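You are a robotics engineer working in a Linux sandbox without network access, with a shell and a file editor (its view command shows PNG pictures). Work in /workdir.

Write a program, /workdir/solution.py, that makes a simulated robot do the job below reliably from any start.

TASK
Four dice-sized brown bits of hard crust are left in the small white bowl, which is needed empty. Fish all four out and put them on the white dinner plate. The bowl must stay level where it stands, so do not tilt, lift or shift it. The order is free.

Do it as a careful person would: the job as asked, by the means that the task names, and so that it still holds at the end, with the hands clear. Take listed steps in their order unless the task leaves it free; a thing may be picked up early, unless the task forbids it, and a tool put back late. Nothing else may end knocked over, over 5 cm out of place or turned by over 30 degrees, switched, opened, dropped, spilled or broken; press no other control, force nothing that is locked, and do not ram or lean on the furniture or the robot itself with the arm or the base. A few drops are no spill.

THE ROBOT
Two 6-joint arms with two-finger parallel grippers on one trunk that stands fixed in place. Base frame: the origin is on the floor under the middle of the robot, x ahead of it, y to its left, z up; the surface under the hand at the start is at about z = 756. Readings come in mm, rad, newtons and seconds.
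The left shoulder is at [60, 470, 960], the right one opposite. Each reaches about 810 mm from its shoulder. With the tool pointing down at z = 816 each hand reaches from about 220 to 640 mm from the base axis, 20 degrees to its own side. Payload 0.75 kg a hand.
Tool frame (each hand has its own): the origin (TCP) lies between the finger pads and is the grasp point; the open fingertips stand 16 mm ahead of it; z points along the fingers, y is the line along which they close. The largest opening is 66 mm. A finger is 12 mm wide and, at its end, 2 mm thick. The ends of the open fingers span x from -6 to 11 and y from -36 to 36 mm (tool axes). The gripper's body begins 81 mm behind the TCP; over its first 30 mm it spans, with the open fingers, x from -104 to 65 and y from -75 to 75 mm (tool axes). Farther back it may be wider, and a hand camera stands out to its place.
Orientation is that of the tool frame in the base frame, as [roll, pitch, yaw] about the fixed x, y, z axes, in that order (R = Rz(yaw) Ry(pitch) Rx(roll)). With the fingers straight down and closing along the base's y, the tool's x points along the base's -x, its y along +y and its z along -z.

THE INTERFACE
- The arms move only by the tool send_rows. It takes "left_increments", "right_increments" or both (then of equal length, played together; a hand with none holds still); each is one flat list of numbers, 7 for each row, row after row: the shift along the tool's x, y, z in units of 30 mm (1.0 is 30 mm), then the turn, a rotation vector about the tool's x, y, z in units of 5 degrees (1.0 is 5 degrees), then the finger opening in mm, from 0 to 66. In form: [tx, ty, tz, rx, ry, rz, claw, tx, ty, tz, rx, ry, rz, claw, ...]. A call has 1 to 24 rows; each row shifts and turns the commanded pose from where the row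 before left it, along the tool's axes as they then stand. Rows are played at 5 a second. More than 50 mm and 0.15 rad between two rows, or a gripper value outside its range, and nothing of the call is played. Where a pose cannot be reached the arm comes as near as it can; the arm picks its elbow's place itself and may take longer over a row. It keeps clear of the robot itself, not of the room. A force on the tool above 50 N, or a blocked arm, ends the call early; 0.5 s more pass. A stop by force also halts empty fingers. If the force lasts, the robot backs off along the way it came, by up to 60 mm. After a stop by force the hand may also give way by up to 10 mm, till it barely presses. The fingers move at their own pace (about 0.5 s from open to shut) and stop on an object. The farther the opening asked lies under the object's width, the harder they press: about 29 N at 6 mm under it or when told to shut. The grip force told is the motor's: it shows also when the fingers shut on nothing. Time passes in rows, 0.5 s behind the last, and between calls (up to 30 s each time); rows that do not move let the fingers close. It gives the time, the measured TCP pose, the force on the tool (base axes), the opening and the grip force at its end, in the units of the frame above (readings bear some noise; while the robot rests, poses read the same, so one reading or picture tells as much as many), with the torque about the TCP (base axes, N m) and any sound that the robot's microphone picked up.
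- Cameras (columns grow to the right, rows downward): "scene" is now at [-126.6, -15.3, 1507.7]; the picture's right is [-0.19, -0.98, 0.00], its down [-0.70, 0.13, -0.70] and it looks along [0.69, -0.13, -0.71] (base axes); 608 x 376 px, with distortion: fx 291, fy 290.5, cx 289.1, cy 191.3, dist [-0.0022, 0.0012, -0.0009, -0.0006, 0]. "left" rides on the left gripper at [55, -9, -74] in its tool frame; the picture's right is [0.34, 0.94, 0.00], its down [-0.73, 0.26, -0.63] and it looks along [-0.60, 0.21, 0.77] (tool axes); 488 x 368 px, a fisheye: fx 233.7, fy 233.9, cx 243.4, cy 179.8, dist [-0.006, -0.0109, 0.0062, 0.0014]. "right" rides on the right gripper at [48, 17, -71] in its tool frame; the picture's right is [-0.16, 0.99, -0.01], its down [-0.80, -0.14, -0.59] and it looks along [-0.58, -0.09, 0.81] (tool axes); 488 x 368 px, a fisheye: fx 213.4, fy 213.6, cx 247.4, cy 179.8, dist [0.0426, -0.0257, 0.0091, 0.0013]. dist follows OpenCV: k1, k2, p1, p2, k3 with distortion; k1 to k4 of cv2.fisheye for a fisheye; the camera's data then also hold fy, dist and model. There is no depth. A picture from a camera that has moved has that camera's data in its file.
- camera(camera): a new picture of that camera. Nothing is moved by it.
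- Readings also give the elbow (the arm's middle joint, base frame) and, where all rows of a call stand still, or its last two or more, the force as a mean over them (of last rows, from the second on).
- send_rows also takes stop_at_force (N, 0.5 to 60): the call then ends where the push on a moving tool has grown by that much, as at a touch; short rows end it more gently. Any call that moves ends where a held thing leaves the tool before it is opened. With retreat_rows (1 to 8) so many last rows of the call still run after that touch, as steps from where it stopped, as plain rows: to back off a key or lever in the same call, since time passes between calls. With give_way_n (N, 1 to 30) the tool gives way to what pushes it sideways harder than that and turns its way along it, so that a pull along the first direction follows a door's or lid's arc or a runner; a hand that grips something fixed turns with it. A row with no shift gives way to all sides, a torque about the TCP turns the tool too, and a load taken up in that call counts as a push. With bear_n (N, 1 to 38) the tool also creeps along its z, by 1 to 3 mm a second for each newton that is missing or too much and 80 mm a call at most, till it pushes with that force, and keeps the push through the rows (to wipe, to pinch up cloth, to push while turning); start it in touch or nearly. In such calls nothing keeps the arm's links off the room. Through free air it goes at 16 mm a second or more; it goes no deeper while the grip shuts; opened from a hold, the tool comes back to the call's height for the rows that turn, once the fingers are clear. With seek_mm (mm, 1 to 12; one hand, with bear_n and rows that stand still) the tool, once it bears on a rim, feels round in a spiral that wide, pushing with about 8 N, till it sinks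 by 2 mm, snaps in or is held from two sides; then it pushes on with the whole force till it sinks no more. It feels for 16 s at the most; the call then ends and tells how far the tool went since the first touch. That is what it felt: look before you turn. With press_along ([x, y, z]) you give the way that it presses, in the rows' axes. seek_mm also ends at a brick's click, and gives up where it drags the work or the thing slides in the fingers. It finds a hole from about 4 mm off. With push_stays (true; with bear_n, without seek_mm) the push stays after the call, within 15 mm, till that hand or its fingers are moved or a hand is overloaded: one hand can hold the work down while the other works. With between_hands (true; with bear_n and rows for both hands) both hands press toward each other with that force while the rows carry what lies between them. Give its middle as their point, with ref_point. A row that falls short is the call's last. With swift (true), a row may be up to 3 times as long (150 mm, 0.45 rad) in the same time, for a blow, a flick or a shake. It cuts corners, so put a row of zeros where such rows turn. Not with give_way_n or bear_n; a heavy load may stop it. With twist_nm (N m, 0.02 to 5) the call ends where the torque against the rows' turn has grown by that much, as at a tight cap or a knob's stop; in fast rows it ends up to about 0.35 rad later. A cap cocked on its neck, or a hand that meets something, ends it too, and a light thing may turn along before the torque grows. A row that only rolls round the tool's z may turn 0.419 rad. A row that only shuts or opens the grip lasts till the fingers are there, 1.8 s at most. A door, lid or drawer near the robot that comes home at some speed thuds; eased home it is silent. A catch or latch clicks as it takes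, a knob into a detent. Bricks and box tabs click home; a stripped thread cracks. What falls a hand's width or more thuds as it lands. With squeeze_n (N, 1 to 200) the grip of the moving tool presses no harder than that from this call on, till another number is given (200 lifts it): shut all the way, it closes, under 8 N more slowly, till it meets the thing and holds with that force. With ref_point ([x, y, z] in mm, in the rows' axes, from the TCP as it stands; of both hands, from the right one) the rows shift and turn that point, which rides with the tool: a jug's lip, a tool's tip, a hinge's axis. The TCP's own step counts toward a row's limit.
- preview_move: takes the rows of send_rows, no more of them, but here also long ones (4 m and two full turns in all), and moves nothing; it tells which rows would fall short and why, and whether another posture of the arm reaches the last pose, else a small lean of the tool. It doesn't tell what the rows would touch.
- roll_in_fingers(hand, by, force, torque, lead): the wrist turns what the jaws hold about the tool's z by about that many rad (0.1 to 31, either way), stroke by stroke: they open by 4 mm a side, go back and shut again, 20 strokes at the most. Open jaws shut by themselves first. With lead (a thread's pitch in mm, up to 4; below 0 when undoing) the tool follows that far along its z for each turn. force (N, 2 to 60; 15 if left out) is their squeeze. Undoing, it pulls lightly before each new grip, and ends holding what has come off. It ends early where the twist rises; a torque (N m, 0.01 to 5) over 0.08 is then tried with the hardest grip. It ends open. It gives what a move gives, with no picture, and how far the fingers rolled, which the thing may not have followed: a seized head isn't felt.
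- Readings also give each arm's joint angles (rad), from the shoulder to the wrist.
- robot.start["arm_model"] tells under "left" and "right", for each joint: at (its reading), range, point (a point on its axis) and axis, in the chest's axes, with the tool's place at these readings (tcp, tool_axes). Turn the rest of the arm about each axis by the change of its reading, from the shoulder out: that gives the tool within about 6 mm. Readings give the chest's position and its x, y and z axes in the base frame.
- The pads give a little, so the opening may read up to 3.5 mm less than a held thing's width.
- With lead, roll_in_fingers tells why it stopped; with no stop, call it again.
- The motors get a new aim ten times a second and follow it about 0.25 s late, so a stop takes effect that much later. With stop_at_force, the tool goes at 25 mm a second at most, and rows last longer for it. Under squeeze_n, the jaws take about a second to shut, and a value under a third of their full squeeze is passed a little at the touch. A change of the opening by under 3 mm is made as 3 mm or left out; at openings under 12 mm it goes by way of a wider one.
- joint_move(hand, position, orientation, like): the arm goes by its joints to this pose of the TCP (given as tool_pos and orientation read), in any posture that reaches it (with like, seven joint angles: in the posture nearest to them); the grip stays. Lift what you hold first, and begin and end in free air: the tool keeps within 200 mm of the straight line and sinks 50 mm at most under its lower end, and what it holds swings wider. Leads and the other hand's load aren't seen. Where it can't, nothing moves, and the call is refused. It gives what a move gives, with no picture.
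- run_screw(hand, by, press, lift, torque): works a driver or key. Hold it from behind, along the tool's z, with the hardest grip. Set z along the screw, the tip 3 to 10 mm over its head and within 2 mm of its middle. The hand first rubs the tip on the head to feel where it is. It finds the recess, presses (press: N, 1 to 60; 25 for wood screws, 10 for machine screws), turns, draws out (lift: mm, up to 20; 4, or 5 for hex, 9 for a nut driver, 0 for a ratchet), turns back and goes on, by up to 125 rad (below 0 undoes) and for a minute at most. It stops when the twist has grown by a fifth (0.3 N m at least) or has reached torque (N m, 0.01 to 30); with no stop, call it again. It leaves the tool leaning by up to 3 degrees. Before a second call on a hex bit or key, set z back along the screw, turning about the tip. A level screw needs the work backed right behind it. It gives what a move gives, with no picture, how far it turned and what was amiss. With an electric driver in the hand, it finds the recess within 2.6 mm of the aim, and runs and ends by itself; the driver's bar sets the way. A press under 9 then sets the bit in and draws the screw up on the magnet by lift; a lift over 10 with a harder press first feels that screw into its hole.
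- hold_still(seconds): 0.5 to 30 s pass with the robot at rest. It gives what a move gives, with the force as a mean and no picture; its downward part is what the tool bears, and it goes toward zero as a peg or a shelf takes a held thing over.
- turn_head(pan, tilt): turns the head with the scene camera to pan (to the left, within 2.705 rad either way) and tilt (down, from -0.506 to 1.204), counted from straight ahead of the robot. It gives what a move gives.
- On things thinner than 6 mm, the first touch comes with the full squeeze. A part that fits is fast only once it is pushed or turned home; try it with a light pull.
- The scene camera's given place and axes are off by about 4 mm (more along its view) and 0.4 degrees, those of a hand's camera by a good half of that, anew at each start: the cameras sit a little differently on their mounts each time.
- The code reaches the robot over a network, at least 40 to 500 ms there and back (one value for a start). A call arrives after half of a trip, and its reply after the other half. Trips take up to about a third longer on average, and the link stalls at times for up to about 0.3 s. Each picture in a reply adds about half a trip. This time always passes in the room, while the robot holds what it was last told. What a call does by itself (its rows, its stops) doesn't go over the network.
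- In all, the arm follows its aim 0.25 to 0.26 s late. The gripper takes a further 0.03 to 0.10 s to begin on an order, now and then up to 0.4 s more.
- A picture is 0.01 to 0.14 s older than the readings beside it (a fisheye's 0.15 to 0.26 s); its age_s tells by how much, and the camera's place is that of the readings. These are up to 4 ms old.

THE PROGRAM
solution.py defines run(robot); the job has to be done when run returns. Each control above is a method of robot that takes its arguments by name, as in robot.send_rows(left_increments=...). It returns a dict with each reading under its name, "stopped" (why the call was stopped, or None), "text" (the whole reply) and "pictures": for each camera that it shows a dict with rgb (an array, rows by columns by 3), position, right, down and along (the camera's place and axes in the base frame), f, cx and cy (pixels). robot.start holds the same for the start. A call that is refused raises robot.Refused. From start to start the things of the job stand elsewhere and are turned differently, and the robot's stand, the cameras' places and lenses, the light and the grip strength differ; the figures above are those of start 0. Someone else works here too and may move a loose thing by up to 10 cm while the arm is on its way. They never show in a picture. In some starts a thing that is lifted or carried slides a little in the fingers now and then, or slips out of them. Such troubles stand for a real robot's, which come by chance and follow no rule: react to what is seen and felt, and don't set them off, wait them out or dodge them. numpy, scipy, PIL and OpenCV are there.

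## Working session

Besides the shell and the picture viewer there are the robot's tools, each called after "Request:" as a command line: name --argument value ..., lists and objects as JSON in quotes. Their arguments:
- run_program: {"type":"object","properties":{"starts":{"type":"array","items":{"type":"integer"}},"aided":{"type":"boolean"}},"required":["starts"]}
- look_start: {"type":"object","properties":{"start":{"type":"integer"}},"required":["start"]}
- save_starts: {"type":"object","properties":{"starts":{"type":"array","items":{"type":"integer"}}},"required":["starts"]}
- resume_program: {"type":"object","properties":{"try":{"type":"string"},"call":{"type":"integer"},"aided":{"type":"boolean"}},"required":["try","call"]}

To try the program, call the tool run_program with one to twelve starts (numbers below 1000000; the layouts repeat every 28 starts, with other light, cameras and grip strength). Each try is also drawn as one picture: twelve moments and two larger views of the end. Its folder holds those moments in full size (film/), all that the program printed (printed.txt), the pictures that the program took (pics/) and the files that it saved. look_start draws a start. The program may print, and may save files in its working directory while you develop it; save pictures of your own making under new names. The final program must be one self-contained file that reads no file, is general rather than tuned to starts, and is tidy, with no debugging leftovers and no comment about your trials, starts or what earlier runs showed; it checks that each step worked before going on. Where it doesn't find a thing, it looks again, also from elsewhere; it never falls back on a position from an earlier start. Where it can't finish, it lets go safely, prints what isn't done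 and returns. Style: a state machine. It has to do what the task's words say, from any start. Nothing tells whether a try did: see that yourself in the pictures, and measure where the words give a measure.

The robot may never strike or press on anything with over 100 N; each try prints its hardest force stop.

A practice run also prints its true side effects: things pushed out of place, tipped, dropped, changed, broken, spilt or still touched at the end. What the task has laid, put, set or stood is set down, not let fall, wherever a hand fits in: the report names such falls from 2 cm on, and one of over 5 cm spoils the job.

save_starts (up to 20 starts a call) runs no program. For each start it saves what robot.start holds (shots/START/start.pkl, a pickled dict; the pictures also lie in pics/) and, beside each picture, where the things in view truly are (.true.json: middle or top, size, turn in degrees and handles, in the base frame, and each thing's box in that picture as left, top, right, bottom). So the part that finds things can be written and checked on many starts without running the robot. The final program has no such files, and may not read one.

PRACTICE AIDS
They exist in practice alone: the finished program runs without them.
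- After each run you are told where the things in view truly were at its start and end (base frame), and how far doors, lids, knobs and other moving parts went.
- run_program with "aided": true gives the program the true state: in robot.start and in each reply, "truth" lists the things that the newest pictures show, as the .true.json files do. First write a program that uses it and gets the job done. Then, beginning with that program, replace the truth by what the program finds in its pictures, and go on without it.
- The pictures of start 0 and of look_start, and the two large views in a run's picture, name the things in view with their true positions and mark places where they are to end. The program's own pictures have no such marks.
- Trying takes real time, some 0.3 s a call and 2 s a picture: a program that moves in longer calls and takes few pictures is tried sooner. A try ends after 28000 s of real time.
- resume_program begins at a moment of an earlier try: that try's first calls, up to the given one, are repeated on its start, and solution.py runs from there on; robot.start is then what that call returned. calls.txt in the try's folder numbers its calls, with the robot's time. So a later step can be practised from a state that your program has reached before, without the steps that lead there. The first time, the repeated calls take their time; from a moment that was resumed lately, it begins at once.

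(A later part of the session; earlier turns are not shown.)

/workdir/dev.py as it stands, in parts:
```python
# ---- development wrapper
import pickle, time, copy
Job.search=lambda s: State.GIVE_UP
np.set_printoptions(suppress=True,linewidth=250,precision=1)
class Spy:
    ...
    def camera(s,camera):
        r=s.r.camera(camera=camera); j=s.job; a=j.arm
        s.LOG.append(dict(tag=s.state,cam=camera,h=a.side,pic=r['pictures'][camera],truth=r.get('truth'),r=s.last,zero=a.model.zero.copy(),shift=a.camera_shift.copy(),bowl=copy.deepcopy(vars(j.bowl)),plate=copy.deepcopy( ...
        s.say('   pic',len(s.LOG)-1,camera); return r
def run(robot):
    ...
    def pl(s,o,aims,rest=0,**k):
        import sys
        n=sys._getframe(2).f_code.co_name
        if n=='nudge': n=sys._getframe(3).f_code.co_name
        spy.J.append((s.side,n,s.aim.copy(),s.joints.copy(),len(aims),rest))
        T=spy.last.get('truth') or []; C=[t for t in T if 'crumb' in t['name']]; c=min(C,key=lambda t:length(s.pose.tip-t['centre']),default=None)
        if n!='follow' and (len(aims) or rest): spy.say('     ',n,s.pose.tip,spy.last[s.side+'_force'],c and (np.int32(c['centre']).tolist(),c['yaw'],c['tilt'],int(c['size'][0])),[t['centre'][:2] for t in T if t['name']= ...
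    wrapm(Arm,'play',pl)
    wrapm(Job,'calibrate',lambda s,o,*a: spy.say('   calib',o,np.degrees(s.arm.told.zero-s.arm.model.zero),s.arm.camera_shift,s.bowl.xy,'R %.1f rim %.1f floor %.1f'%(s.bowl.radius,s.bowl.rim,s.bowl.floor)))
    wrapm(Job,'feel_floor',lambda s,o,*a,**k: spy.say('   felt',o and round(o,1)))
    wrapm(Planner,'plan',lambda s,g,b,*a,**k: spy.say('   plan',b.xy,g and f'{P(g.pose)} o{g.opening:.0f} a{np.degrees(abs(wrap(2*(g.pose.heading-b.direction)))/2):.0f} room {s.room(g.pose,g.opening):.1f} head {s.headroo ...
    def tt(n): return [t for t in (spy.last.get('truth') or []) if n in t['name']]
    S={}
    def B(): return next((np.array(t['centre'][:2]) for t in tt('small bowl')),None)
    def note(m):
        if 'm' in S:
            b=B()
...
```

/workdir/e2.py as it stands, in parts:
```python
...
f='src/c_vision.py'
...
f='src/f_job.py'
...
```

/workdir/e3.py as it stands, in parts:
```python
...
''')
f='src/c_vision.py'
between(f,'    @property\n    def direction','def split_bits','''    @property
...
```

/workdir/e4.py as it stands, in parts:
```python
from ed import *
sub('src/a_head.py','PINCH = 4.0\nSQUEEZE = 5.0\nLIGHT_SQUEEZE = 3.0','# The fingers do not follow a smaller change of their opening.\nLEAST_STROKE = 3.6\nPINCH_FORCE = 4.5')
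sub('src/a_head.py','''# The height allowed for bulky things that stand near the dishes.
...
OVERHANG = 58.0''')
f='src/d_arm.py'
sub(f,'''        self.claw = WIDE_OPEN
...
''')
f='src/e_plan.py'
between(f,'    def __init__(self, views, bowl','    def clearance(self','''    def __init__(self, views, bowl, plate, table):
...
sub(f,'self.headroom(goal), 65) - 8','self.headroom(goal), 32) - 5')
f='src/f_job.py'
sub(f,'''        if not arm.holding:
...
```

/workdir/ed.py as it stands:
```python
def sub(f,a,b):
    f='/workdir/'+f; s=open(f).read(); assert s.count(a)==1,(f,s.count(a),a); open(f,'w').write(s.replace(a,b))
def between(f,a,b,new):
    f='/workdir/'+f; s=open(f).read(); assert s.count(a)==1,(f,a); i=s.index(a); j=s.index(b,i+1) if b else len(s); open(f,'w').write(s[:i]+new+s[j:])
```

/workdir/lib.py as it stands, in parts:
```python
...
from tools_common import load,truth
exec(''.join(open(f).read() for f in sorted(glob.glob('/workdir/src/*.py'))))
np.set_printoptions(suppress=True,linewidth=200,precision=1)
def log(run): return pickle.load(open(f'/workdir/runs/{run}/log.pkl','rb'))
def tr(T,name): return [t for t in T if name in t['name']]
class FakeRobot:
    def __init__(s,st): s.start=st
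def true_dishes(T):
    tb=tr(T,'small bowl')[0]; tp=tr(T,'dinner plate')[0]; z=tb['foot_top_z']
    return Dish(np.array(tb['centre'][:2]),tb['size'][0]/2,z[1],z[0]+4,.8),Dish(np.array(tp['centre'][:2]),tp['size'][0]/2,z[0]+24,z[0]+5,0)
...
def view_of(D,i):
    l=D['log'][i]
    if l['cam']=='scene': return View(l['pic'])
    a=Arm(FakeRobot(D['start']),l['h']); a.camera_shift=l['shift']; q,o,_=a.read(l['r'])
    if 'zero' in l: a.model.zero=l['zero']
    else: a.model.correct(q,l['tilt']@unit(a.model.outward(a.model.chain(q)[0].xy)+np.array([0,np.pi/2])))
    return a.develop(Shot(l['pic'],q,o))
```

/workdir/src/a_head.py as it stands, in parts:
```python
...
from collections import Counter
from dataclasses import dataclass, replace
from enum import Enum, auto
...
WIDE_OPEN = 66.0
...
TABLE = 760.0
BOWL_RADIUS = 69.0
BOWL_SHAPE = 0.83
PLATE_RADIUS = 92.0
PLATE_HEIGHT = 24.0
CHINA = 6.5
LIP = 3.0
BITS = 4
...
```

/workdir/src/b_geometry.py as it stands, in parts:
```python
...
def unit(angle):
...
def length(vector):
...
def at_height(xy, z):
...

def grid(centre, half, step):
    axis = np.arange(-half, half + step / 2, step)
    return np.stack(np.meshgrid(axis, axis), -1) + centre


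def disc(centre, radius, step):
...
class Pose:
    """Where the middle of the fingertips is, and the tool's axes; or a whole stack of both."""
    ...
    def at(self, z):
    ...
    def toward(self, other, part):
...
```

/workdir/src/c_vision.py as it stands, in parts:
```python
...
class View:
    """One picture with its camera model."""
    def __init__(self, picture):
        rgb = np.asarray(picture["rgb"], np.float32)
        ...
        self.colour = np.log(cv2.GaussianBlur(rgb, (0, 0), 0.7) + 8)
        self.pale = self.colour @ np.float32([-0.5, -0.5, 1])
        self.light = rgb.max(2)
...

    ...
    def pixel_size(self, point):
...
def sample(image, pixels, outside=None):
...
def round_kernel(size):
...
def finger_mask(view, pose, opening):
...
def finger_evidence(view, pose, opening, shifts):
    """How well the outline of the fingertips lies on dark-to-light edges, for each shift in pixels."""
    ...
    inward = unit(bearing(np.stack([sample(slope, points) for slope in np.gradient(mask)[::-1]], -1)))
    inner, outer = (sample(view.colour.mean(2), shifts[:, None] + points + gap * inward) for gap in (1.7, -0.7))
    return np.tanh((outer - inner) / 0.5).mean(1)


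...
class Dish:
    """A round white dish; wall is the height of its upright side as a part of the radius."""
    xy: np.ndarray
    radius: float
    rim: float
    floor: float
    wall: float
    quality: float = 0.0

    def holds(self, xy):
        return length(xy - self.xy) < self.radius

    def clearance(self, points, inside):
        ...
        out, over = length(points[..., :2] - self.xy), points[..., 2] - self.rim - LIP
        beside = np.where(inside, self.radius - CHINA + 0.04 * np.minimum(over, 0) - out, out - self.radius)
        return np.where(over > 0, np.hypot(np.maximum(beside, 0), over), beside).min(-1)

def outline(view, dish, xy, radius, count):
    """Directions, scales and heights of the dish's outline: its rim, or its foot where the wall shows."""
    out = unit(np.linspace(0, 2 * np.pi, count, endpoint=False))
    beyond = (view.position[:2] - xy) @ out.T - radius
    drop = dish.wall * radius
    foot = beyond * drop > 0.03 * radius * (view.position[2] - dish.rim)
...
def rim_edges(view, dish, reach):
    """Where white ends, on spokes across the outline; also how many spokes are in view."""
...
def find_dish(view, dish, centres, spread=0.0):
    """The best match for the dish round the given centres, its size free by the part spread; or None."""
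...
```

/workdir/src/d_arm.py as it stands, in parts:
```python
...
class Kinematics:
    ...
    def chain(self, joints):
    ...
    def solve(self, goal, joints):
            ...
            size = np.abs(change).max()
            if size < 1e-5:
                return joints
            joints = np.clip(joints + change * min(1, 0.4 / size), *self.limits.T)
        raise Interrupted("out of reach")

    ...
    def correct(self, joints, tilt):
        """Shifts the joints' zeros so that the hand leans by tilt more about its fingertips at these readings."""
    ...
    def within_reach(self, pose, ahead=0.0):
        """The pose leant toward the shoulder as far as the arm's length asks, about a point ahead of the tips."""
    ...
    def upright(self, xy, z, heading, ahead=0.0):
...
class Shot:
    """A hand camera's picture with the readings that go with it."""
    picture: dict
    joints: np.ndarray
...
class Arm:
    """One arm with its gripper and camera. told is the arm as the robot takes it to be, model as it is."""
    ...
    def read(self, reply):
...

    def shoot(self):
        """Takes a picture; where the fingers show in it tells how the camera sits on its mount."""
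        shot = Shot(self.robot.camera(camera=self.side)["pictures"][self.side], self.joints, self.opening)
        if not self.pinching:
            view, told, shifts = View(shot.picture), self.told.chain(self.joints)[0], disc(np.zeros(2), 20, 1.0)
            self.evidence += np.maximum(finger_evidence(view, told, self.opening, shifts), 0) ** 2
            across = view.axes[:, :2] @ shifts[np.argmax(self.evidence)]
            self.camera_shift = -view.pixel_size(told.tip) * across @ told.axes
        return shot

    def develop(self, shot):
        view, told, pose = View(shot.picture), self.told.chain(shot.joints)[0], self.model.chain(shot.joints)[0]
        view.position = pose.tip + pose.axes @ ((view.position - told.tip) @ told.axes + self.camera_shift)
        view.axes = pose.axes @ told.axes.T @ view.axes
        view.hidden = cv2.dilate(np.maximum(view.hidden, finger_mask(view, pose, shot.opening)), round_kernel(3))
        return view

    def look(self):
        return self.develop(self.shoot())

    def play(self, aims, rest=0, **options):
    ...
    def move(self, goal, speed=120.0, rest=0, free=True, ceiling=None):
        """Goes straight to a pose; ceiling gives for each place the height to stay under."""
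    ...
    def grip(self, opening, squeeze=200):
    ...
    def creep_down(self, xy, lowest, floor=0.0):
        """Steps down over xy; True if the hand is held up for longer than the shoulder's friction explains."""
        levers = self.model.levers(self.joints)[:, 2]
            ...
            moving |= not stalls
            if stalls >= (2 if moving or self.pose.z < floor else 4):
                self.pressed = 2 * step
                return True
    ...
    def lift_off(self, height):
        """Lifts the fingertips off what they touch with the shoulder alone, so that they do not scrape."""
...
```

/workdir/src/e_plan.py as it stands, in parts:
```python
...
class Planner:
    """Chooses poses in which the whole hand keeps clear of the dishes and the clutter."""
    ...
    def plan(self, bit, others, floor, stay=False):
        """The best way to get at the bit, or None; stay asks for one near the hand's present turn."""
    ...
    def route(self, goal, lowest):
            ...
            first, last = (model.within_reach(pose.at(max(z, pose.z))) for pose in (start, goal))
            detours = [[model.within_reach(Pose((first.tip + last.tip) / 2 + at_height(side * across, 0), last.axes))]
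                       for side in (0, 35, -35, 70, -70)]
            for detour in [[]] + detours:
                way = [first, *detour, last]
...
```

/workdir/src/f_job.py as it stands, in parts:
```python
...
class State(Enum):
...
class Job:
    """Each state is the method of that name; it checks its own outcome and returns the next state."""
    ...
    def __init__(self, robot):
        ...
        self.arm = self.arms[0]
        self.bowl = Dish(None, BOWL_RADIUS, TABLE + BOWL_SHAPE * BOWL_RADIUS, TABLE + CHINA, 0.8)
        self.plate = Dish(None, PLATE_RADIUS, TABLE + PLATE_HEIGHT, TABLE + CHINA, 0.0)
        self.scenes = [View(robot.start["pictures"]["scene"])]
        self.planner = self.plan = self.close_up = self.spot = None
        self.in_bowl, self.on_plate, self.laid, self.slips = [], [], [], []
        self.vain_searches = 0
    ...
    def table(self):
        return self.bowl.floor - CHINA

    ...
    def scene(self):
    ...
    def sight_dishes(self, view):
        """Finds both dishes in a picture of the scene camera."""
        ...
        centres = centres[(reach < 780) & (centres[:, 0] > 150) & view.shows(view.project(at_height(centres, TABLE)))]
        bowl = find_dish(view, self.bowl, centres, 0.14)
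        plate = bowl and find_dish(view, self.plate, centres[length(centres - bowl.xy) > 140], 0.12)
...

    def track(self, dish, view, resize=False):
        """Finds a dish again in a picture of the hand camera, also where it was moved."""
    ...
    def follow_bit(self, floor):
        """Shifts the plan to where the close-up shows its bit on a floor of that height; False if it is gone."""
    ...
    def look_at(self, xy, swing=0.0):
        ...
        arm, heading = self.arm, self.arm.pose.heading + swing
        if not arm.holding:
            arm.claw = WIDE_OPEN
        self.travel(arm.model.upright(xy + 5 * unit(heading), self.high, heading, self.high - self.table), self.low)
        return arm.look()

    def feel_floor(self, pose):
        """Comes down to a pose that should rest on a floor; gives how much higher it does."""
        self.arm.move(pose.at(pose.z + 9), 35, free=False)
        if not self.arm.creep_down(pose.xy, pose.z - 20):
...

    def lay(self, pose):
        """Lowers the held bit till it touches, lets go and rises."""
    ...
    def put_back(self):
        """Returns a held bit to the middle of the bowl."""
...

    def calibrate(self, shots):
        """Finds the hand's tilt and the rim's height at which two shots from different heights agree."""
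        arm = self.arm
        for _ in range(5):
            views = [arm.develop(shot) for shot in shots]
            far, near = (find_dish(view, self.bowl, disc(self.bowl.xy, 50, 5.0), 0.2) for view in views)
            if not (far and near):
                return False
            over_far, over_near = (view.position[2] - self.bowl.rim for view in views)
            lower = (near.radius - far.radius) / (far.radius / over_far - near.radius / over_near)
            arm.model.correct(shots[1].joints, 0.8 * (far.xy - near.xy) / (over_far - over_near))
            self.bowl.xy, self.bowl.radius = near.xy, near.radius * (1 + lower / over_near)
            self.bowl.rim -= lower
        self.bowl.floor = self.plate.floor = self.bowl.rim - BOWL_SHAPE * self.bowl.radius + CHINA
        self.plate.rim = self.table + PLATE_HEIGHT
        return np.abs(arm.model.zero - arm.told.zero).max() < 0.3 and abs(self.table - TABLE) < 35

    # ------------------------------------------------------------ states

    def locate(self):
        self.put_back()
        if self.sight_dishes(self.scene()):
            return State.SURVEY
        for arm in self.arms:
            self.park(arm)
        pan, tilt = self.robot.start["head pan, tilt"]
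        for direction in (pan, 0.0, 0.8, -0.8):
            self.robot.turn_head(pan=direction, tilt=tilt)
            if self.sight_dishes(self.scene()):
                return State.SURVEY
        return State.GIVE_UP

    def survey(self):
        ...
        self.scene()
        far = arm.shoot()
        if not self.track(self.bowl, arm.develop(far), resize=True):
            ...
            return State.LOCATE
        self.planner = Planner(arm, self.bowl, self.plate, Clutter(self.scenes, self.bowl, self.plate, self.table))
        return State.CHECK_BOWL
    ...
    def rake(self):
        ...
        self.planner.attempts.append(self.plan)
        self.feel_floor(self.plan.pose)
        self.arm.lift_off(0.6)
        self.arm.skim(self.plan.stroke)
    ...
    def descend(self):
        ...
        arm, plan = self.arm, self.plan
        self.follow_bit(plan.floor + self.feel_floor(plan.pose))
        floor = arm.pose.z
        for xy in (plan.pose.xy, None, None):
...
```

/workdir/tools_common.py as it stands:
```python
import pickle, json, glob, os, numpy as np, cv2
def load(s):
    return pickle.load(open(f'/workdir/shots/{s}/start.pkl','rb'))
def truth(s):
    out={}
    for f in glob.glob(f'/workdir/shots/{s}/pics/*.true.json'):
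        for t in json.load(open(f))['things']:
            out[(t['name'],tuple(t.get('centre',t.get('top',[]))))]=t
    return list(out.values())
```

```bash
cd /workdir && cp -r src old/src_025 && cat > /tmp/e.py <<'E'
import sys; sys.path.insert(0,'/workdir')
from ed import *
sub('src/e_plan.py','''            detours = [[model.within_reach(Pose((first.tip + last.tip) / 2 + at_height(side * across, 0), last.axes))]
                       for side in (0, 35, -35, 70, -70)]
''','''            middle = first.toward(last, 0.5)
            detours = [[model.upright(middle.xy + side * across, middle.z, end.heading)]
                       for side in (0, 35, -35, 70, -70) for end in (last, first)]
''')
between('src/d_arm.py','    def develop(self, shot):','    def look(self)','''    def camera(self, shot):
        """The true place and axes of the hand camera."""
        told, pose = self.told.chain(shot.joints)[0], self.model.chain(shot.joints)[0]
        return (pose.tip + pose.axes @ ((shot.view.position - told.tip) @ told.axes + self.camera_shift),
                pose.axes @ told.axes.T @ shot.view.axes)

    def develop(self, shot):
        view = copy(shot.view)
        view.position, view.axes = self.camera(shot)
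        fingers = finger_mask(view, self.model.chain(shot.joints)[0], shot.opening)
        view.hidden = cv2.dilate(np.maximum(view.hidden, fingers), round_kernel(3))
        return view

''')
sub('src/d_arm.py','''        shot = Shot(self.robot.camera(camera=self.side)["pictures"][self.side], self.joints, self.opening)
        if not self.pinching:
            view, told, shifts = View(shot.picture), self.told.chain(self.joints)[0], disc(np.zeros(2), 20, 1.0)
''','''        view = View(self.robot.camera(camera=self.side)["pictures"][self.side])
        if not self.pinching:
            told, shifts = self.told.chain(self.joints)[0], disc(np.zeros(2), 20, 1.0)
''')
sub('src/d_arm.py','''@ told.axes
        return shot
''','''@ told.axes
        return Shot(view, self.joints, self.opening)
''')
sub('src/d_arm.py','''    """A hand camera's picture with the readings that go with it."""
    picture: dict''','''    """A hand camera's picture as it is told, with the readings that go with it."""
    view: View''')
sub('src/a_head.py','from dataclasses','from copy import copy\nfrom dataclasses')
between('src/f_job.py','    def calibrate(self, shots):','    # ------------------------------------------------------------ states','''    def calibrate(self, shots):
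        """Finds the hand's tilt and the bowl's rim on which shots from different heights agree."""
        arm, bowl = self.arm, self.bowl

        def misses(values, zero, sights):
            arm.model.zero = zero.copy()
            arm.model.correct(shots[-1].joints, values[:2] / 100)
            cameras = [arm.camera(shot) for shot in shots]
            points = [meet_level(eye, rays @ axes.T, values[4]) for (eye, axes), rays in zip(cameras, sights)]
            return length(np.concatenate(points) - values[2:4]) - values[5]

        for _ in range(3):
            views = [arm.develop(shot) for shot in shots]
            found = [find_dish(view, bowl, disc(bowl.xy, 50, 5.0), 0.2) for view in views]
            if not all(found):
                return False
            sights = [(at_height(rim_edges(view, dish, 5)[0], dish.rim) - view.position) @ view.axes
                      for view, dish in zip(views, found)]
            fit = least_squares(misses, np.r_[1.0, 1.0, found[-1].xy, bowl.rim, found[-1].radius], loss="soft_l1",
                                diff_step=1e-3, max_nfev=12, args=(arm.model.zero, sights))
            bowl.xy, bowl.rim, bowl.radius = fit.x[2:4], fit.x[4], fit.x[5]
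        self.floors = []
        self.note_floor(bowl.rim - BOWL_SHAPE * bowl.radius + CHINA)
        self.fit = fit
        return np.abs(arm.model.zero - arm.told.zero).max() < 0.3 and abs(self.table - TABLE) < 35

    def note_floor(self, z):
        self.floors.append(z)
        self.bowl.floor = self.plate.floor = np.median(self.floors)
        self.plate.rim = self.table + PLATE_HEIGHT

''')
sub('src/b_geometry.py','def grid(centre','''def meet_level(eye, rays, z):
    return eye[:2] + rays[:, :2] * (z - eye[2]) / rays[:, 2:]


def grid(centre''')
sub('lib.py',"Shot(l['pic'],q,o)","Shot(View(l['pic']),q,o)")
E
python /tmp/e.py; cat > t_cal.py <<'E'
from lib import *
import os
runs=sys.argv[1:] or [r for r in sorted(os.listdir('runs')) if r[:3]>='020' and os.path.exists(f'runs/{r}/log.pkl')]
for run in runs:
    D=log(run); L=D['log']; j=Job(FakeRobot(D['start'])); a=j.arm=[x for x in j.arms if x.side==L[5]['h']][0]; a.camera_shift=L[6]['shift']
    j.bowl=Dish(**L[5]['bowl']); j.bowl.wall=0; t=time.time(); ok=j.calibrate([Shot(View(L[i]['pic']),*a.read(L[i]['r'])[:2]) for i in(3,5)]); o=[]; t=time.time()-t
    for i,l in enumerate(L[:30]):
        if l['tag']=='APPROACH' or i==6:
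            v=a.develop(Shot(View(l['pic']),*a.read(l['r'])[:2])); f=find_dish(v,j.bowl,disc(j.bowl.xy,40,6.),.2); o.append(f and '%.0f/%.0f'%(f.radius,f.quality*10)+('d%.0f'%length(f.xy-j.bowl.xy) if i<8 else ''))
    tb=[b for l in L for b in tr(l['truth'],'small bowl')][0]
    print(run,ok,np.degrees(a.told.zero-a.model.zero)[:5],'R%.1f (%.1f) floor %.1f (was %.1f, end %.1f) res %.2f %.1fs'%(j.bowl.radius,tb['size'][0]/2,j.bowl.floor,L[6]['bowl']['floor'],L[-1]['bowl']['floor'],np.median(abs(j.fit.fun)),t),*o)
E
python t_cal.py
```

```text
020_start10 True [-0.5 -0.9  1.6  1.3 -2.1] R70.2 (68.5) floor 768.7 (was 771.1, end 769.4) res 0.20 0.3s 70/10d1 71/10d1 71/9 71/10 71/10 71/10 71/10
020_start3 True [-0.5 -1.   1.5  1.2 -2.1] R69.9 (69.5) floor 770.6 (was 770.6, end 767.7) res 0.14 0.3s 70/10d0 71/10d1 71/10 70/9 70/10
020_start4 True [ 0.8 -0.2  0.3 -1.8 -0.4] R75.8 (74.0) floor 769.7 (was 769.5, end 766.6) res 0.39 0.3s 76/10d1 77/9d2 76/9 76/9 77/10 77/10
021_start10 True [-0.5 -0.9  1.7  1.3 -2.1] R70.2 (68.5) floor 768.7 (was 771.1, end 768.9) res 0.20 0.3s 70/10d2 71/10d1 71/10 71/10 71/10 71/10 72/10
021_start4 True [ 0.8 -0.1  0.3 -1.8 -0.3] R75.7 (74.0) floor 769.9 (was 770.0, end 765.5) res 0.46 0.3s 76/10d1 76/9d2 76/9 76/9 76/10 77/9 76/9
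022_start10 True [-0.4 -0.9  1.7  1.3 -2.2] R70.1 (68.5) floor 769.0 (was 771.3, end 771.3) res 0.15 0.3s 70/10d2 71/9d4 71/9 71/9 71/9 71/9 71/9 71/9 71/9
023_start11 True [-1.2 -0.4  0.7  2.8 -0.9] R69.5 (68.0) floor 765.5 (was 766.1, end 759.0) res 0.24 0.3s 69/10d0 69/10d2 70/10 70/10 69/10 70/10Traceback (most recent call last):
  File "/workdir/t_cal.py", line 6, in <module>
    j.bowl=Dish(**L[5]['bowl']); j.bowl.wall=0; t=time.time(); ok=j.calibrate([Shot(View(L[i]['pic']),*a.read(L[i]['r'])[:2]) for i in(3,5)]); o=[]; t=time.time()-t
                                                                  ~~~~~~~~~~~^^^^^^^^^^^^^^^^^^^^^^^^^^^^^^^^^^^^^^^^^^^^^^^^^^^^^^^^^^^^^^^^
  File "<string>", line 1029, in calibrate
    return func(*args, **kwargs)
    result = trf(vector_fun.fun, vector_fun.jac, x0, f0, J0, lb, ub, ftol, xtol,
                 gtol, max_nfev, x_scale, loss_function, tr_solver,
                 tr_options.copy(), verbose, callback=callback_wrapped)
    return trf_no_bounds(
        fun, jac, x0, f0, J0, ftol, xtol, gtol, max_nfev, x_scale,
        loss_function, tr_solver, tr_options, verbose, callback=callback)
    f_new = fun(x_new)
    self._update_fun()
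    ~~~~~~~~~~~~~~~~^^
    self.f = self.fun_wrapped(xp_copy(self.x))
             ~~~~~~~~~~~~~~~~^^^^^^^^^^^^^^^^^
    return np.atleast_1d(self.fun(x))
                         ~~~~~~~~^^^
    return self.f(x, *self.args, **self.kwargs)
           ~~~~~~^^^^^^^^^^^^^^^^^^^^^^^^^^^^^^
  File "<string>", line 1017, in misses
  File "<string>", line 452, in correct
  File "<string>", line 442, in solve
lib.Interrupted: out of reach
```

```bash
cd /workdir && cat > /tmp/e.py <<'E'
import sys; sys.path.insert(0,'/workdir')
from ed import *
sub('src/d_arm.py','''            if size < 1e-5:
                return joints
            joints = np.clip(joints + change * min(1, 0.4 / size), *self.limits.T)
''','''            joints = np.clip(joints + change * 0.4 / max(size, 0.4), *self.limits.T)
            if size < 1e-5:
                return joints
''')
between('src/f_job.py','        def misses(values','        self.floors = []','''        def misses(change, zero, sights):
            arm.model.zero = zero.copy()
            arm.model.correct(shots[-1].joints, change[:2] / 100)
            cameras = [arm.camera(shot) for shot in shots]
            rims = [meet_level(eye, rays @ axes.T, bowl.rim + change[4]) for (eye, axes), rays in zip(cameras, sights)]
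            return length(np.concatenate(rims) - bowl.xy - change[2:4]) - bowl.radius - change[5]

        for _ in range(3):
            views = [arm.develop(shot) for shot in shots]
            found = [find_dish(view, bowl, disc(bowl.xy, 50, 5.0), 0.2) for view in views]
            if not all(found):
                return False
            sights = [(at_height(rim_edges(view, dish, 5)[0], dish.rim) - view.position) @ view.axes
                      for view, dish in zip(views, found)]
            given, bounds = (arm.model.zero, sights), np.array([9, 9, 80, 80, 30, 15])
            change = least_squares(misses, np.zeros(6), bounds=(-bounds, bounds), loss="soft_l1", args=given).x
            error = np.median(np.abs(misses(change, *given)))
            bowl.xy, bowl.rim, bowl.radius = bowl.xy + change[2:4], bowl.rim + change[4], bowl.radius + change[5]
''')
sub('src/f_job.py','self.fit = fit','self.error = error')
sub('t_cal.py','np.median(abs(j.fit.fun))','j.error')
E
python /tmp/e.py; python t_cal.py
```

```text
020_start10 True [-0.5 -0.9  1.6  1.3 -2.1] R70.2 (68.5) floor 768.7 (was 771.1, end 769.4) res 0.19 0.3s 70/10d1 71/10d1 71/9 71/10 71/10 71/10 71/10
020_start3 True [-0.5 -1.   1.5  1.2 -2.1] R69.9 (69.5) floor 770.6 (was 770.6, end 767.7) res 0.14 0.3s 70/10d0 71/10d1 71/10 70/9 70/10
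020_start4 True [ 0.8 -0.2  0.3 -1.8 -0.4] R75.8 (74.0) floor 769.7 (was 769.5, end 766.6) res 0.39 0.3s 76/10d1 77/9d2 76/9 76/9 77/10 77/10
021_start10 True [-0.5 -0.9  1.7  1.4 -2.1] R70.2 (68.5) floor 768.7 (was 771.1, end 768.9) res 0.20 0.3s 70/10d2 71/10d1 71/10 71/10 71/10 71/10 72/10
021_start4 True [ 0.8 -0.1  0.3 -1.8 -0.3] R75.7 (74.0) floor 769.9 (was 770.0, end 765.5) res 0.46 0.3s 76/10d1 76/9d2 76/9 76/9 76/10 77/9 76/9
022_start10 True [-0.4 -0.9  1.7  1.3 -2.2] R70.1 (68.5) floor 769.0 (was 771.3, end 771.3) res 0.15 0.3s 70/10d2 71/9d4 71/9 71/9 71/9 71/9 71/9 71/9 71/9
023_start11 True [-1.2 -0.4  0.7  2.8 -0.9] R69.5 (68.0) floor 765.5 (was 766.1, end 759.0) res 0.24 0.3s 69/10d0 69/10d2 70/10 70/10 69/10 70/10
023_start5 True [ 2.9 -0.5  1.  -6.3 -1.1] R69.6 (68.5) floor 775.4 (was 778.0, end 778.3) res 0.28 0.3s 70/10d1 69/9d1 70/10 70/10 70/8 70/8 70/8 70/8
023_start6 True [-1.   1.1 -1.9  2.4  2.4] R71.6 (69.5) floor 749.1 (was 749.0, end 756.6) res 0.19 0.3s 72/10d1 72/10d3 71/10 72/9 72/10
023_start7 True [-0.2 -0.3  0.4  0.4 -0.6] R67.4 (66.5) floor 763.2 (was 763.1, end 761.8) res 0.21 0.3s 67/10d0 67/10d0 68/10 68/10 68/10
023_start8 True [ 0.1 -0.7  1.3 -0.4 -1.6] R69.5 (68.0) floor 767.8 (was 769.3, end 771.8) res 0.17 0.3s 69/10d1 70/9d7 69/10 70/10 70/10 70/10
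023_start9 True [-1.6  0.4 -0.5  3.5  0.8] R68.7 (67.0) floor 762.6 (was 763.1, end 764.7) res 0.14 0.3s 69/10d1 68/10d1 68/10 69/10 68/10 68/9
024_start10 True [-0.5 -0.9  1.7  1.4 -2.2] R70.2 (68.5) floor 768.6 (was 768.7, end 769.7) res 0.18 0.3s 70/10d1 71/10d1 72/10 71/10 71/10 71/10
024_start5 True [ 2.9 -0.5  1.  -6.3 -1.1] R69.6 (68.5) floor 775.3 (was 774.3, end 776.7) res 0.24 0.3s 69/10d1 70/9d1 70/10 69/9 69/9 69/8 69/9
024_start8 True [ 0.2 -0.7  1.3 -0.4 -1.6] R69.4 (68.0) floor 768.4 (was 768.5, end 772.3) res 0.16 0.3s 69/10d1 69/10d7 69/10 69/10 69/9 69/10
024_start9 True [-1.6  0.5 -0.6  3.7  0.9] R68.6 (67.0) floor 762.8 (was 762.9, end 762.9) res 0.15 0.3s 69/10d1 68/10d1 68/10 68/10 69/10 69/10
025_start12 True [-0.3  0.2 -0.3  0.5  0.4] R71.4 (70.5) floor 764.4 (was 763.9, end 762.6) res 0.22 0.3s 71/10d1 72/9d2 71/10 71/10 72/10 72/9
025_start13 True [-1.5 -1.2  2.7  5.  -3.6] R76.8 (74.5) floor 757.8 (was 756.6, end 766.4) res 0.26 0.3s 76/10d0 78/10d2 79/9 78/10 78/10 76/10 80/10
025_start5 True [ 2.8 -0.5  1.  -6.3 -1.1] R69.6 (68.5) floor 775.2 (was 774.1, end 776.7) res 0.29 0.3s 69/10d1 69/9d1 69/9 70/10 69/10 70/9 70/9
025_start8 True [ 0.1 -0.7  1.3 -0.3 -1.6] R69.4 (68.0) floor 768.1 (was 768.0, end 772.9) res 0.13 0.3s 69/10d1 69/10d7 70/10 69/10 70/10 70/9 70/10
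```

```bash
cd /workdir && cat > /tmp/t.py <<'E'
import sys; sys.path.insert(0,'/workdir')
from lib import *
for run in ['025_start13','023_start6','023_start11','020_start4','025_start8','025_start12','023_start7']:
    L=log(run)['log']; tb=[b for l in L for b in tr(l['truth'],'small bowl')][0]; c=[b for l in L for b in tr(l['truth'],'crumb')][0]
    print(run,tb['size'],tb['foot_top_z'],c['foot_top_z'],'rim %.1f floor %.1f'%(L[-1]['bowl']['rim'],L[-1]['bowl']['floor']))
E
python /tmp/t.py
```

```text
025_start13 [149.0, 141.0, 64.0] [765.0, 829.0] [770.0, 778.0] rim 814.0 floor 766.4
023_start6 [139.0, 132.0, 60.0] [752.0, 812.0] [756.0, 764.0] rim 801.8 floor 756.6
023_start11 [136.0, 129.0, 59.0] [757.0, 816.0] [761.0, 769.0] rim 817.2 floor 759.0
020_start4 [148.0, 141.0, 64.0] [759.0, 823.0] [763.0, 771.0] rim 825.9 floor 766.6
025_start8 [136.0, 130.0, 59.0] [768.0, 827.0] [772.0, 780.0] rim 819.2 floor 772.9
025_start12 [141.0, 134.0, 61.0] [758.0, 819.0] [762.0, 770.0] rim 816.8 floor 762.6
023_start7 [133.0, 126.0, 57.0] [757.0, 814.0] [761.0, 769.0] rim 812.6 floor 761.8
```

```bash
cd /workdir && cat > t_along.py <<'E'
from lib import *
for run in sys.argv[1:]:
    D=log(run); L=D['log']; a=Arm(FakeRobot(D['start']),L[5]['h']); shifts=disc(np.zeros(2),20,1.); o=[]
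    for along in range(-16,17,4):
        ev=0
        for i in (3,5,6):
            l=L[i]; q,op,_=a.read(l['r']); v=View(l['pic']); told=a.told.chain(q)[0]
            d=told.tip-v.position; v.position=v.position+along*d/length(d)
            ev=ev+np.maximum(finger_evidence(v,told,op,shifts),0)**2
        o.append('%d:%.2f'%(along,ev.max()))
    print(run,*o)
E
python t_along.py 025_start13 023_start6 025_start8 023_start11 020_start4 025_start12 023_start7; head -30 t_pnp2.py
```

```text
025_start13 -16:0.68 -12:0.64 -8:0.92 -4:1.64 0:1.21 4:0.93 8:0.67 12:0.59 16:0.59
023_start6 -16:0.82 -12:0.85 -8:0.92 -4:1.34 0:1.54 4:1.29 8:1.04 12:0.82 16:0.73
025_start8 -16:0.75 -12:0.73 -8:1.00 -4:1.65 0:1.56 4:1.09 8:0.78 12:0.72 16:0.70
023_start11 -16:0.78 -12:0.75 -8:0.78 -4:0.78 0:0.75 4:1.13 8:1.53 12:1.04 16:0.80
020_start4 -16:0.67 -12:0.68 -8:0.73 -4:0.78 0:0.97 4:0.97 8:1.23 12:1.05 16:0.71
025_start12 -16:0.69 -12:0.70 -8:0.68 -4:0.75 0:1.19 4:1.47 8:0.97 12:0.72 16:0.64
023_start7 -16:0.75 -12:0.80 -8:0.80 -4:0.86 0:1.07 4:1.59 8:1.19 12:0.92 16:0.75
from lib import *
import copy,re
for run in sys.argv[1:]:
  D=log(run); L=D['log']; print(run)
  T=open(f'runs/{run}/trace.txt').read()
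  for i,l in enumerate(L):
    if l['tag'] not in('ALIGN','APPROACH') or (i>16 and l['tag']!='ALIGN'): continue
    v0=view_of(D,i); a=Arm(FakeRobot(D['start']),l['h']); a.tilt=l['tilt']; a.reading,_,o=a.read(l['r']); P=a.pose
    tb=tr(l['truth'],'small bowl')[0]; R=tb['size'][0]/2; foot,rim=tb['foot_top_z']; cb=np.array(tb['centre'][:2])
    C=[t for t in tr(l['truth'],'crumb') if length(t['centre'][:2]-cb)<R]; floor=C[0]['foot_top_z'][0]
    b=Dish(**l['bowl']); b=fit_dish(v0,b,False); p,s,_=rim_edges(v0,b,4); U=(at_height(p[s==1],b.rim)-v0.position)@v0.axes
    pts=[]
    for bit in find_bits(v0,b.xy,58,b.floor):
        t=min(C,key=lambda t:length(bit.xy-b.xy+cb-t['centre'][:2]))
        if length(bit.xy-b.xy+cb-t['centre'][:2])<8: pts.append(((at_height(bit.xy,b.floor+4)-v0.position)@v0.axes,t['centre']))
    def res(x):
        Q=turn(x[3:]); pos=P.tip+x[:3]+Q@(v0.position-P.tip); A=Q@v0.axes; out=[x[:3]/20,x[3:]/.1]
        d=U@A.T; q=pos+d*((rim-1.5-pos[2])/d[:,2])[:,None]; out.append(length(q[:,:2]-cb)-R-0.3)
        for u,c in pts:
            d=A@u; q=pos+d*(c[2]+1-pos[2])/d[2]; out.append((q[:2]-c[:2])*1.5)
        return np.concatenate(out)
    x=least_squares(res,np.r_[cb-b.xy,0,0,0,0],loss='soft_l1',x_scale=[1,1,1,.01,.01,.01]).x
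    Pt=Pose(P.tip+x[:3],turn(x[3:])@P.axes); fr=unit(P.heading+np.array([0,np.pi/2]))
    m=re.search(rf'pic {i} \w+\n[^\n]*\n[^\n]*GRASP\n(?:[^\n]*(?:move|creep)[^\n]*\n)*?[^\n]*creep_down \[([^\]]*)\][^\n]*\n[^\n]*felt',T)
    low=''
    if m: z=float(m.group(1).split()[2]); c=Pt.at(z+x[2]).place(fingertips(o))[:,2]-floor; low=f'at touch: fingers {c[:4].min():.1f} {c[4:].min():.1f}'
    print(i,l['tag'][:3],len(U),len(pts),'h%.0f'%np.degrees(P.heading),'off',x[:3],'lean',np.degrees(fr@P.lean),'true',np.degrees(fr@Pt.lean),low)
```

```bash
cd /workdir && cat > /tmp/e.py <<'E'
import sys; sys.path.insert(0,'/workdir')
from ed import *
between('src/d_arm.py','    def shoot(self):','    def camera(self','''    def shoot(self):
        shot = Shot(View(self.robot.camera(camera=self.side)["pictures"][self.side]), self.joints, self.opening)
        if not self.pinching:
            self.refine_mount(shot)
        return shot

    def refine_mount(self, shot):
        """Where the fingers show in the pictures tells how the camera sits on its mount."""
        view, told = copy(shot.view), self.told.chain(shot.joints)[0]
        sight, shifts = told.tip - view.position, disc(np.zeros(2), 20, 1.0)
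        advances, evidence = np.outer(np.arange(-10, 15, 1.5), sight / length(sight)), []
        for advance in advances:
            view.position = shot.view.position + advance
            evidence.append(finger_evidence(view, told, shot.opening, shifts))
        self.evidence += np.maximum(evidence, 0) ** 2
        along, across = np.unravel_index(np.argmax(self.evidence), self.evidence.shape)
        view.position = shot.view.position + advances[along]
        self.camera_shift = (advances[along] - view.pixel_size(told.tip) * view.axes[:, :2] @ shifts[across]) @ told.axes

''')
sub('src/c_vision.py','''    inner, outer = (sample(view.colour.mean(2), shifts''','''    inner, outer = (sample(view.grey, shifts''')
sub('src/c_vision.py','''        self.pale =''','''        self.grey = self.colour.mean(2)
        self.pale =''')
E
python /tmp/e.py; cat > t_cal.py <<'E'
from lib import *
import os,re
runs=sys.argv[1:] or [r for r in sorted(os.listdir('runs')) if r[:3]>='020' and os.path.exists(f'runs/{r}/log.pkl')]
for run in runs:
    D=log(run); L=D['log']; j=Job(FakeRobot(D['start'])); a=j.arm=[x for x in j.arms if x.side==L[5]['h']][0]
    S=lambda i: Shot(View(L[i]['pic']),*a.read(L[i]['r'])[:2])
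    t=time.time(); a.refine_mount(S(3)); a.refine_mount(S(5)); t=time.time()-t; s0=a.camera_shift
    j.bowl=Dish(**L[5]['bowl']); j.bowl.wall=0; ok=j.calibrate([S(3),S(5)]); o=[]
    for i in range(6,20):
        if L[i]['tag'] not in('CARRY','SET_DOWN'): a.refine_mount(S(i))
    tb=[b for l in L for b in tr(l['truth'],'small bowl')][0]
    print(run,s0,a.camera_shift-s0,'dR%.1f drim %.1f floor-end %.1f end-true %.1f res %.2f %.1fs'%(j.bowl.radius-tb['size'][0]/2,j.bowl.rim-tb['foot_top_z'][1],j.bowl.floor-L[-1]['bowl']['floor'],L[-1]['bowl']['floor']-tb['foot_top_z'][0]-4,j.error,t))
E
python t_cal.py
```

```text
020_start10 [-3.6  1.1  1.4] [ 0.4 -0.  -1.6] dR1.7 drim -7.3 floor-end -3.4 end-true -0.6 res 0.19 0.4s
020_start3 [-1.3  2.3  1.9] [-0.1  0.4 -0. ] dR0.4 drim -1.6 floor-end 1.2 end-true 1.7 res 0.14 0.4s
020_start4 [-4.8  1.5  8.6] [ 0.1  0.  -1.8] dR1.7 drim -5.1 floor-end -5.1 end-true 3.6 res 0.39 0.4s
021_start10 [-3.4  1.5  1.4] [ 0.3 -0.4 -1.6] dR1.7 drim -7.3 floor-end -3.0 end-true -1.1 res 0.20 0.4s
021_start4 [-4.4  1.7  7. ] [-0.3 -0.1 -0.3] dR1.6 drim -3.4 floor-end -2.2 end-true 2.5 res 0.48 0.3s
022_start10 [-3.2  1.1 -0.2] [-0.  0. -0.] dR1.6 drim -5.7 floor-end -3.7 end-true 1.3 res 0.15 0.3s
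023_start11 [-5.4  3.   5.1] [-0.4 -0.4 -0.2] dR1.5 drim -6.7 floor-end -0.9 end-true -2.0 res 0.22 0.3s
023_start5 [0.6 2.6 0.7] [-0.3  0.1 -0.2] dR1.1 drim -1.7 floor-end -3.3 end-true 5.3 res 0.28 0.3s
023_start6 [-0.3  0.  -1.5] [ 0.3 -0.2 -1.6] dR2.1 drim -9.1 floor-end -6.6 end-true 0.6 res 0.18 0.4s
023_start7 [-2.8 -1.3  4.3] [ 1.  -0.5 -2.9] dR0.9 drim -5.7 floor-end -2.9 end-true 0.8 res 0.21 0.3s
023_start8 [1.3 1.9 1. ] [ 1.1 -0.  -2.9] dR1.5 drim -8.4 floor-end -4.4 end-true -0.2 res 0.17 0.3s
023_start9 [-1.7  1.5 -0.9] [-0.4  0.1 -0.3] dR1.6 drim -4.3 floor-end -2.5 end-true 0.7 res 0.13 0.4s
024_start10 [-2.8  0.9  0.1] [-0.3  0.1 -0.3] dR1.7 drim -6.2 floor-end -2.6 end-true -0.3 res 0.18 0.4s
024_start5 [0.9 2.5 0.9] [-0.4  0.1 -0.2] dR1.1 drim -1.9 floor-end -1.8 end-true 3.7 res 0.25 0.4s
024_start8 [ 1.8  2.4 -0.6] [ 0.5 -0.5 -1.3] dR1.4 drim -6.7 floor-end -3.1 end-true 0.3 res 0.16 0.4s
024_start9 [-1.7  1.5 -0.9] [-0.3  0.1 -0.3] dR1.6 drim -4.2 floor-end -0.5 end-true -1.1 res 0.15 0.4s
025_start12 [ 0.2 -0.7  4.3] [ 0.5 -0.2 -1.5] dR0.9 drim -5.1 floor-end -1.4 end-true 0.6 res 0.22 0.4s
025_start13 [ 1.1  0.6 -4.2] [-0. -0. -0.] dR2.3 drim -10.8 floor-end -5.4 end-true -2.6 res 0.25 0.3s
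025_start5 [0.1 2.7 2.2] [-0.3  0.1 -0.2] dR1.1 drim -3.2 floor-end -3.2 end-true 3.7 res 0.30 0.3s
025_start8 [ 2.4  1.9 -2. ] [ 0. -0.  0.] dR1.4 drim -5.4 floor-end -2.4 end-true 0.9 res 0.13 0.3s
```

```bash
cd /workdir && cat > /tmp/e.py <<'E'
import sys; sys.path.insert(0,'/workdir')
from ed import *
sub('src/a_head.py','BOWL_SHAPE = 0.83','BOWL_SHAPE = 0.76')
sub('src/a_head.py','''CHINA = 6.5
LIP = 3.0''','''WALL = 6.5
BASE = 4.5
LIP = 5.5''')
sub('src/c_vision.py','self.radius - CHINA','self.radius - WALL')
sub('src/c_vision.py','''wall is the height of its upright side as a part of the radius."""''','''side is the height of its outside, if that shows, as a part of the radius."""''')
sub('src/c_vision.py','    wall: float\n','    side: float = 0.0\n')
sub('src/c_vision.py','drop = dish.wall * radius','drop = dish.side * radius')
sub('src/c_vision.py','or its foot where the wall shows','or its foot where its side shows')
sub('src/f_job.py','TABLE + CHINA, 0.8)','TABLE + BASE)')
sub('src/f_job.py','TABLE + CHINA, 0.0)','TABLE + BASE)')
sub('src/f_job.py','self.bowl.floor - CHINA','self.bowl.floor - BASE')
sub('src/f_job.py','find_dish(view, self.bowl, centres, 0.14)','find_dish(view, replace(self.bowl, side=BOWL_SHAPE), centres, 0.14)')
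sub('src/f_job.py','''            error = np.median(np.abs(misses(change, *given)))''','''            error = np.percentile(np.abs(misses(change, *given)), 70)''')
between('src/f_job.py','        self.floors = []\n','    def note_floor','''        table = bowl.rim - BOWL_SHAPE * bowl.radius
        self.error = error
        return error < 1.2 and abs(table - TABLE) < 35 and np.abs(arm.model.zero - arm.told.zero).max() < 0.3

''')
sub('src/f_job.py','''        self.bowl = Dish(None, BOWL_RADIUS, TABLE + BOWL_SHAPE * BOWL_RADIUS, TABLE + BASE)
        self.plate = Dish(None, PLATE_RADIUS, TABLE + PLATE_HEIGHT, TABLE + BASE)
''','')
sub('src/f_job.py','self.planner = self.plan = self.close_up','self.bowl = self.plate = self.planner = self.plan = self.close_up')
sub('src/f_job.py','self.in_bowl, self.on_plate, self.laid, self.slips = [], [], [], []','self.in_bowl, self.on_plate, self.laid, self.slips, self.floors = [], [], [], [], []')
between('src/f_job.py','        bowl = find_dish(view, replace(self.bowl','    def track(','''        bowl = Dish(None, BOWL_RADIUS, TABLE + BOWL_SHAPE * BOWL_RADIUS, TABLE + BASE, BOWL_SHAPE)
        plate = Dish(None, PLATE_RADIUS, TABLE + PLATE_HEIGHT, TABLE + BASE)
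        bowl = find_dish(view, bowl, centres, 0.14)
        plate = bowl and find_dish(view, plate, centres[length(centres - bowl.xy) > 140], 0.12)
        if plate:
            self.bowl, self.plate = replace(bowl, side=0.0), plate
        return bool(plate)

''')
between('src/f_job.py','    def locate(self):','        if self.sight_dishes(self.scene()):','''    def locate(self):
        self.put_back()
        self.planner = self.plan = None
''')
between('src/f_job.py','        far = arm.shoot()','        self.planner = Planner(','''        shots = [arm.shoot()]
        if not self.track(self.bowl, arm.develop(shots[0]), resize=True):
            return State.LOCATE
        arm.grip(WIDE_OPEN)
        over = Pose(at_height(self.bowl.xy - 12 * unit(arm.pose.heading) - 70 * arm.pose.lean, top), arm.pose.axes)
        for height in (22, 100):
            arm.move(arm.model.within_reach(over.at(self.low + height)), rest=1)
            self.scene()
            shots.append(arm.shoot())
        if not self.calibrate(shots):
            arm.model.zero = arm.told.zero.copy()
            return State.LOCATE
        self.floors = []
        self.note_floor(self.bowl.rim - BOWL_SHAPE * self.bowl.radius + BASE)
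''')
sub('src/f_job.py','arm.model.correct(shots[-1].joints','arm.model.correct(shots[1].joints')
sub('src/f_job.py','''        self.arm.move(pose.at(pose.z + 9), 35, free=False)''','''        self.arm.move(pose.at(pose.z + (9 if len(self.floors) > 1 else 13)), 35, free=False)''')
sub('src/f_job.py','''        if not arm.holding:
            return State.RECOVER
        if self.bowl.holds(plan.bit.xy):
            self.bowl.floor = self.plate.floor = (self.bowl.floor + plan.floor) / 2
        return State.CARRY''','''        return State.CARRY if arm.holding else State.RECOVER''')
sub('src/f_job.py','''    def lay(self, pose):''','''    def touch_down(self):
        """Sets the fingertips on the floor as planned; the height felt also tells better where the bit is."""
        floor = self.plan.floor + self.feel_floor(self.plan.pose)
        if self.bowl.holds(self.plan.bit.xy):
            self.note_floor(floor)
        self.follow_bit(floor)

    def lay(self, pose):''')
sub('src/f_job.py','        self.feel_floor(self.plan.pose)\n        self.arm.lift_off(0.6)','        self.touch_down()\n        self.arm.lift_off(0.6)')
sub('src/f_job.py','        self.follow_bit(plan.floor + self.feel_floor(plan.pose))\n','        self.touch_down()\n')
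sub('dev.py',"'R %.1f rim %.1f floor %.1f'%(s.bowl.radius,s.bowl.rim,s.bowl.floor)","'R %.1f rim %.1f err %.2f'%(s.bowl.radius,s.bowl.rim,getattr(s,'error',-1))")
sub('dev.py',"bowl=copy.deepcopy(vars(j.bowl)),plate=copy.deepcopy(vars(j.plate))","bowl=j.bowl and deepcopy(vars(j.bowl)),plate=j.plate and deepcopy(vars(j.plate))")
sub('dev.py',"import pickle, time, copy","import pickle, time\nfrom copy import deepcopy")
E
python /tmp/e.py; cat t_scene.py
```

```text
from lib import *
for s in range(int(sys.argv[1]),int(sys.argv[2])):
    st=load(s); T=truth(s); j=Job(FakeRobot(st)); t0=time.time(); ok=j.sight_dishes(j.scenes[0])
    print(s,ok,[ok and round(length(d.xy-t['centre'][:2])) for d,n in((j.bowl,'small bowl'),(j.plate,'dinner plate')) for t in tr(T,n)],'%.1fs'%(time.time()-t0),end=' | ')
```

```bash
cd /workdir && cat > /tmp/e.py <<'E'
import sys; sys.path.insert(0,'/workdir')
from ed import *
sub('src/d_arm.py','''        """Steps down over xy; True if the hand is held up for longer than the shoulder's friction explains."""''','''        """Steps down over xy; True at a floor felt before, or if held up for longer than friction explains."""''')
sub('src/d_arm.py','''            if stalls >= (2 if moving or self.pose.z < floor else 4):
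                self.pressed = 2 * step''','''            if self.pose.z < floor or stalls >= (2 if moving else 4):
                self.pressed = min(stalls, 2) * step''')
sub('src/f_job.py','''        bowl = Dish(None, BOWL_RADIUS, TABLE + BOWL_SHAPE * BOWL_RADIUS, TABLE + BASE, BOWL_SHAPE)
        plate = Dish(None, PLATE_RADIUS, TABLE + PLATE_HEIGHT, TABLE + BASE)
        bowl = find_dish(view, bowl, centres, 0.14)
        plate = bowl and find_dish(view, plate,''','''        bowl = find_dish(view, ROUGH_BOWL, centres, 0.14)
        plate = bowl and find_dish(view, ROUGH_PLATE,''')
sub('src/f_job.py','''        self.bowl = self.plate = self.planner''','''        self.bowl, self.plate = ROUGH_BOWL, ROUGH_PLATE
        self.planner''')
sub('src/c_vision.py','''def outline(view''','''ROUGH_BOWL = Dish(None, BOWL_RADIUS, TABLE + BOWL_SHAPE * BOWL_RADIUS, TABLE + BASE, BOWL_SHAPE)
ROUGH_PLATE = Dish(None, PLATE_RADIUS, TABLE + PLATE_HEIGHT, TABLE + BASE)


def outline(view''')
sub('src/c_vision.py','    xy: np.ndarray\n    radius','    xy: np.ndarray | None\n    radius')
sub('lib.py','def true_dishes','''def dish(d): return Dish(**{k:v for k,v in d.items() if k!='wall'})
def true_dishes''')
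E
python /tmp/e.py; python t_scene.py 0 40; cat src/*.py dev.py > solution.py
```

```text
0 True [3, 14] 1.5s | 1 True [4, 15] 1.1s | 2 True [10, 10] 1.3s | 3 True [0, 16] 0.8s | 4 True [17, 13] 1.7s | 5 True [12, 7] 1.5s | 6 True [6, 7] 1.4s | 7 True [8, 13] 1.5s | 8 True [5, 3] 1.4s | 9 True [7, 8] 1.3s | 10 True [17, 15] 1.4s | 11 True [9, 7] 1.6s | 12 True [4, 11] 1.3s | 13 True [] 1.5s | 14 True [14, 8] 1.6s | 15 True [13, 13] 1.4s | 16 True [10, 16] 1.3s | 17 True [8, 7] 1.3s | 18 True [10, 7] 1.4s | 19 True [5, 4] 1.4s | 20 True [13, 13] 1.4s | 21 True [7, 6] 1.5s | 22 True [11, 16] 1.5s | 23 True [4, 17] 1.6s | 24 True [17, 14] 1.3s | 25 True [18, 15] 1.5s | 26 True [17, 12] 1.4s | 27 True [8, 5] 1.5s | 28 True [11, 10] 1.6s | 29 True [13, 8] 1.0s | 30 True [1, 5] 1.7s | 31 True [17, 7] 1.0s | 32 True [11, 4] 1.6s | 33 True [10, 7] 1.4s | 34 True [10, 5] 1.7s | 35 True [6, 2] 1.3s | 36 True [14, 10] 1.4s | 37 True [15, 19] 0.9s | 38 True [9, 5] 1.6s | 39 True [9, 7] 1.3s | 
```

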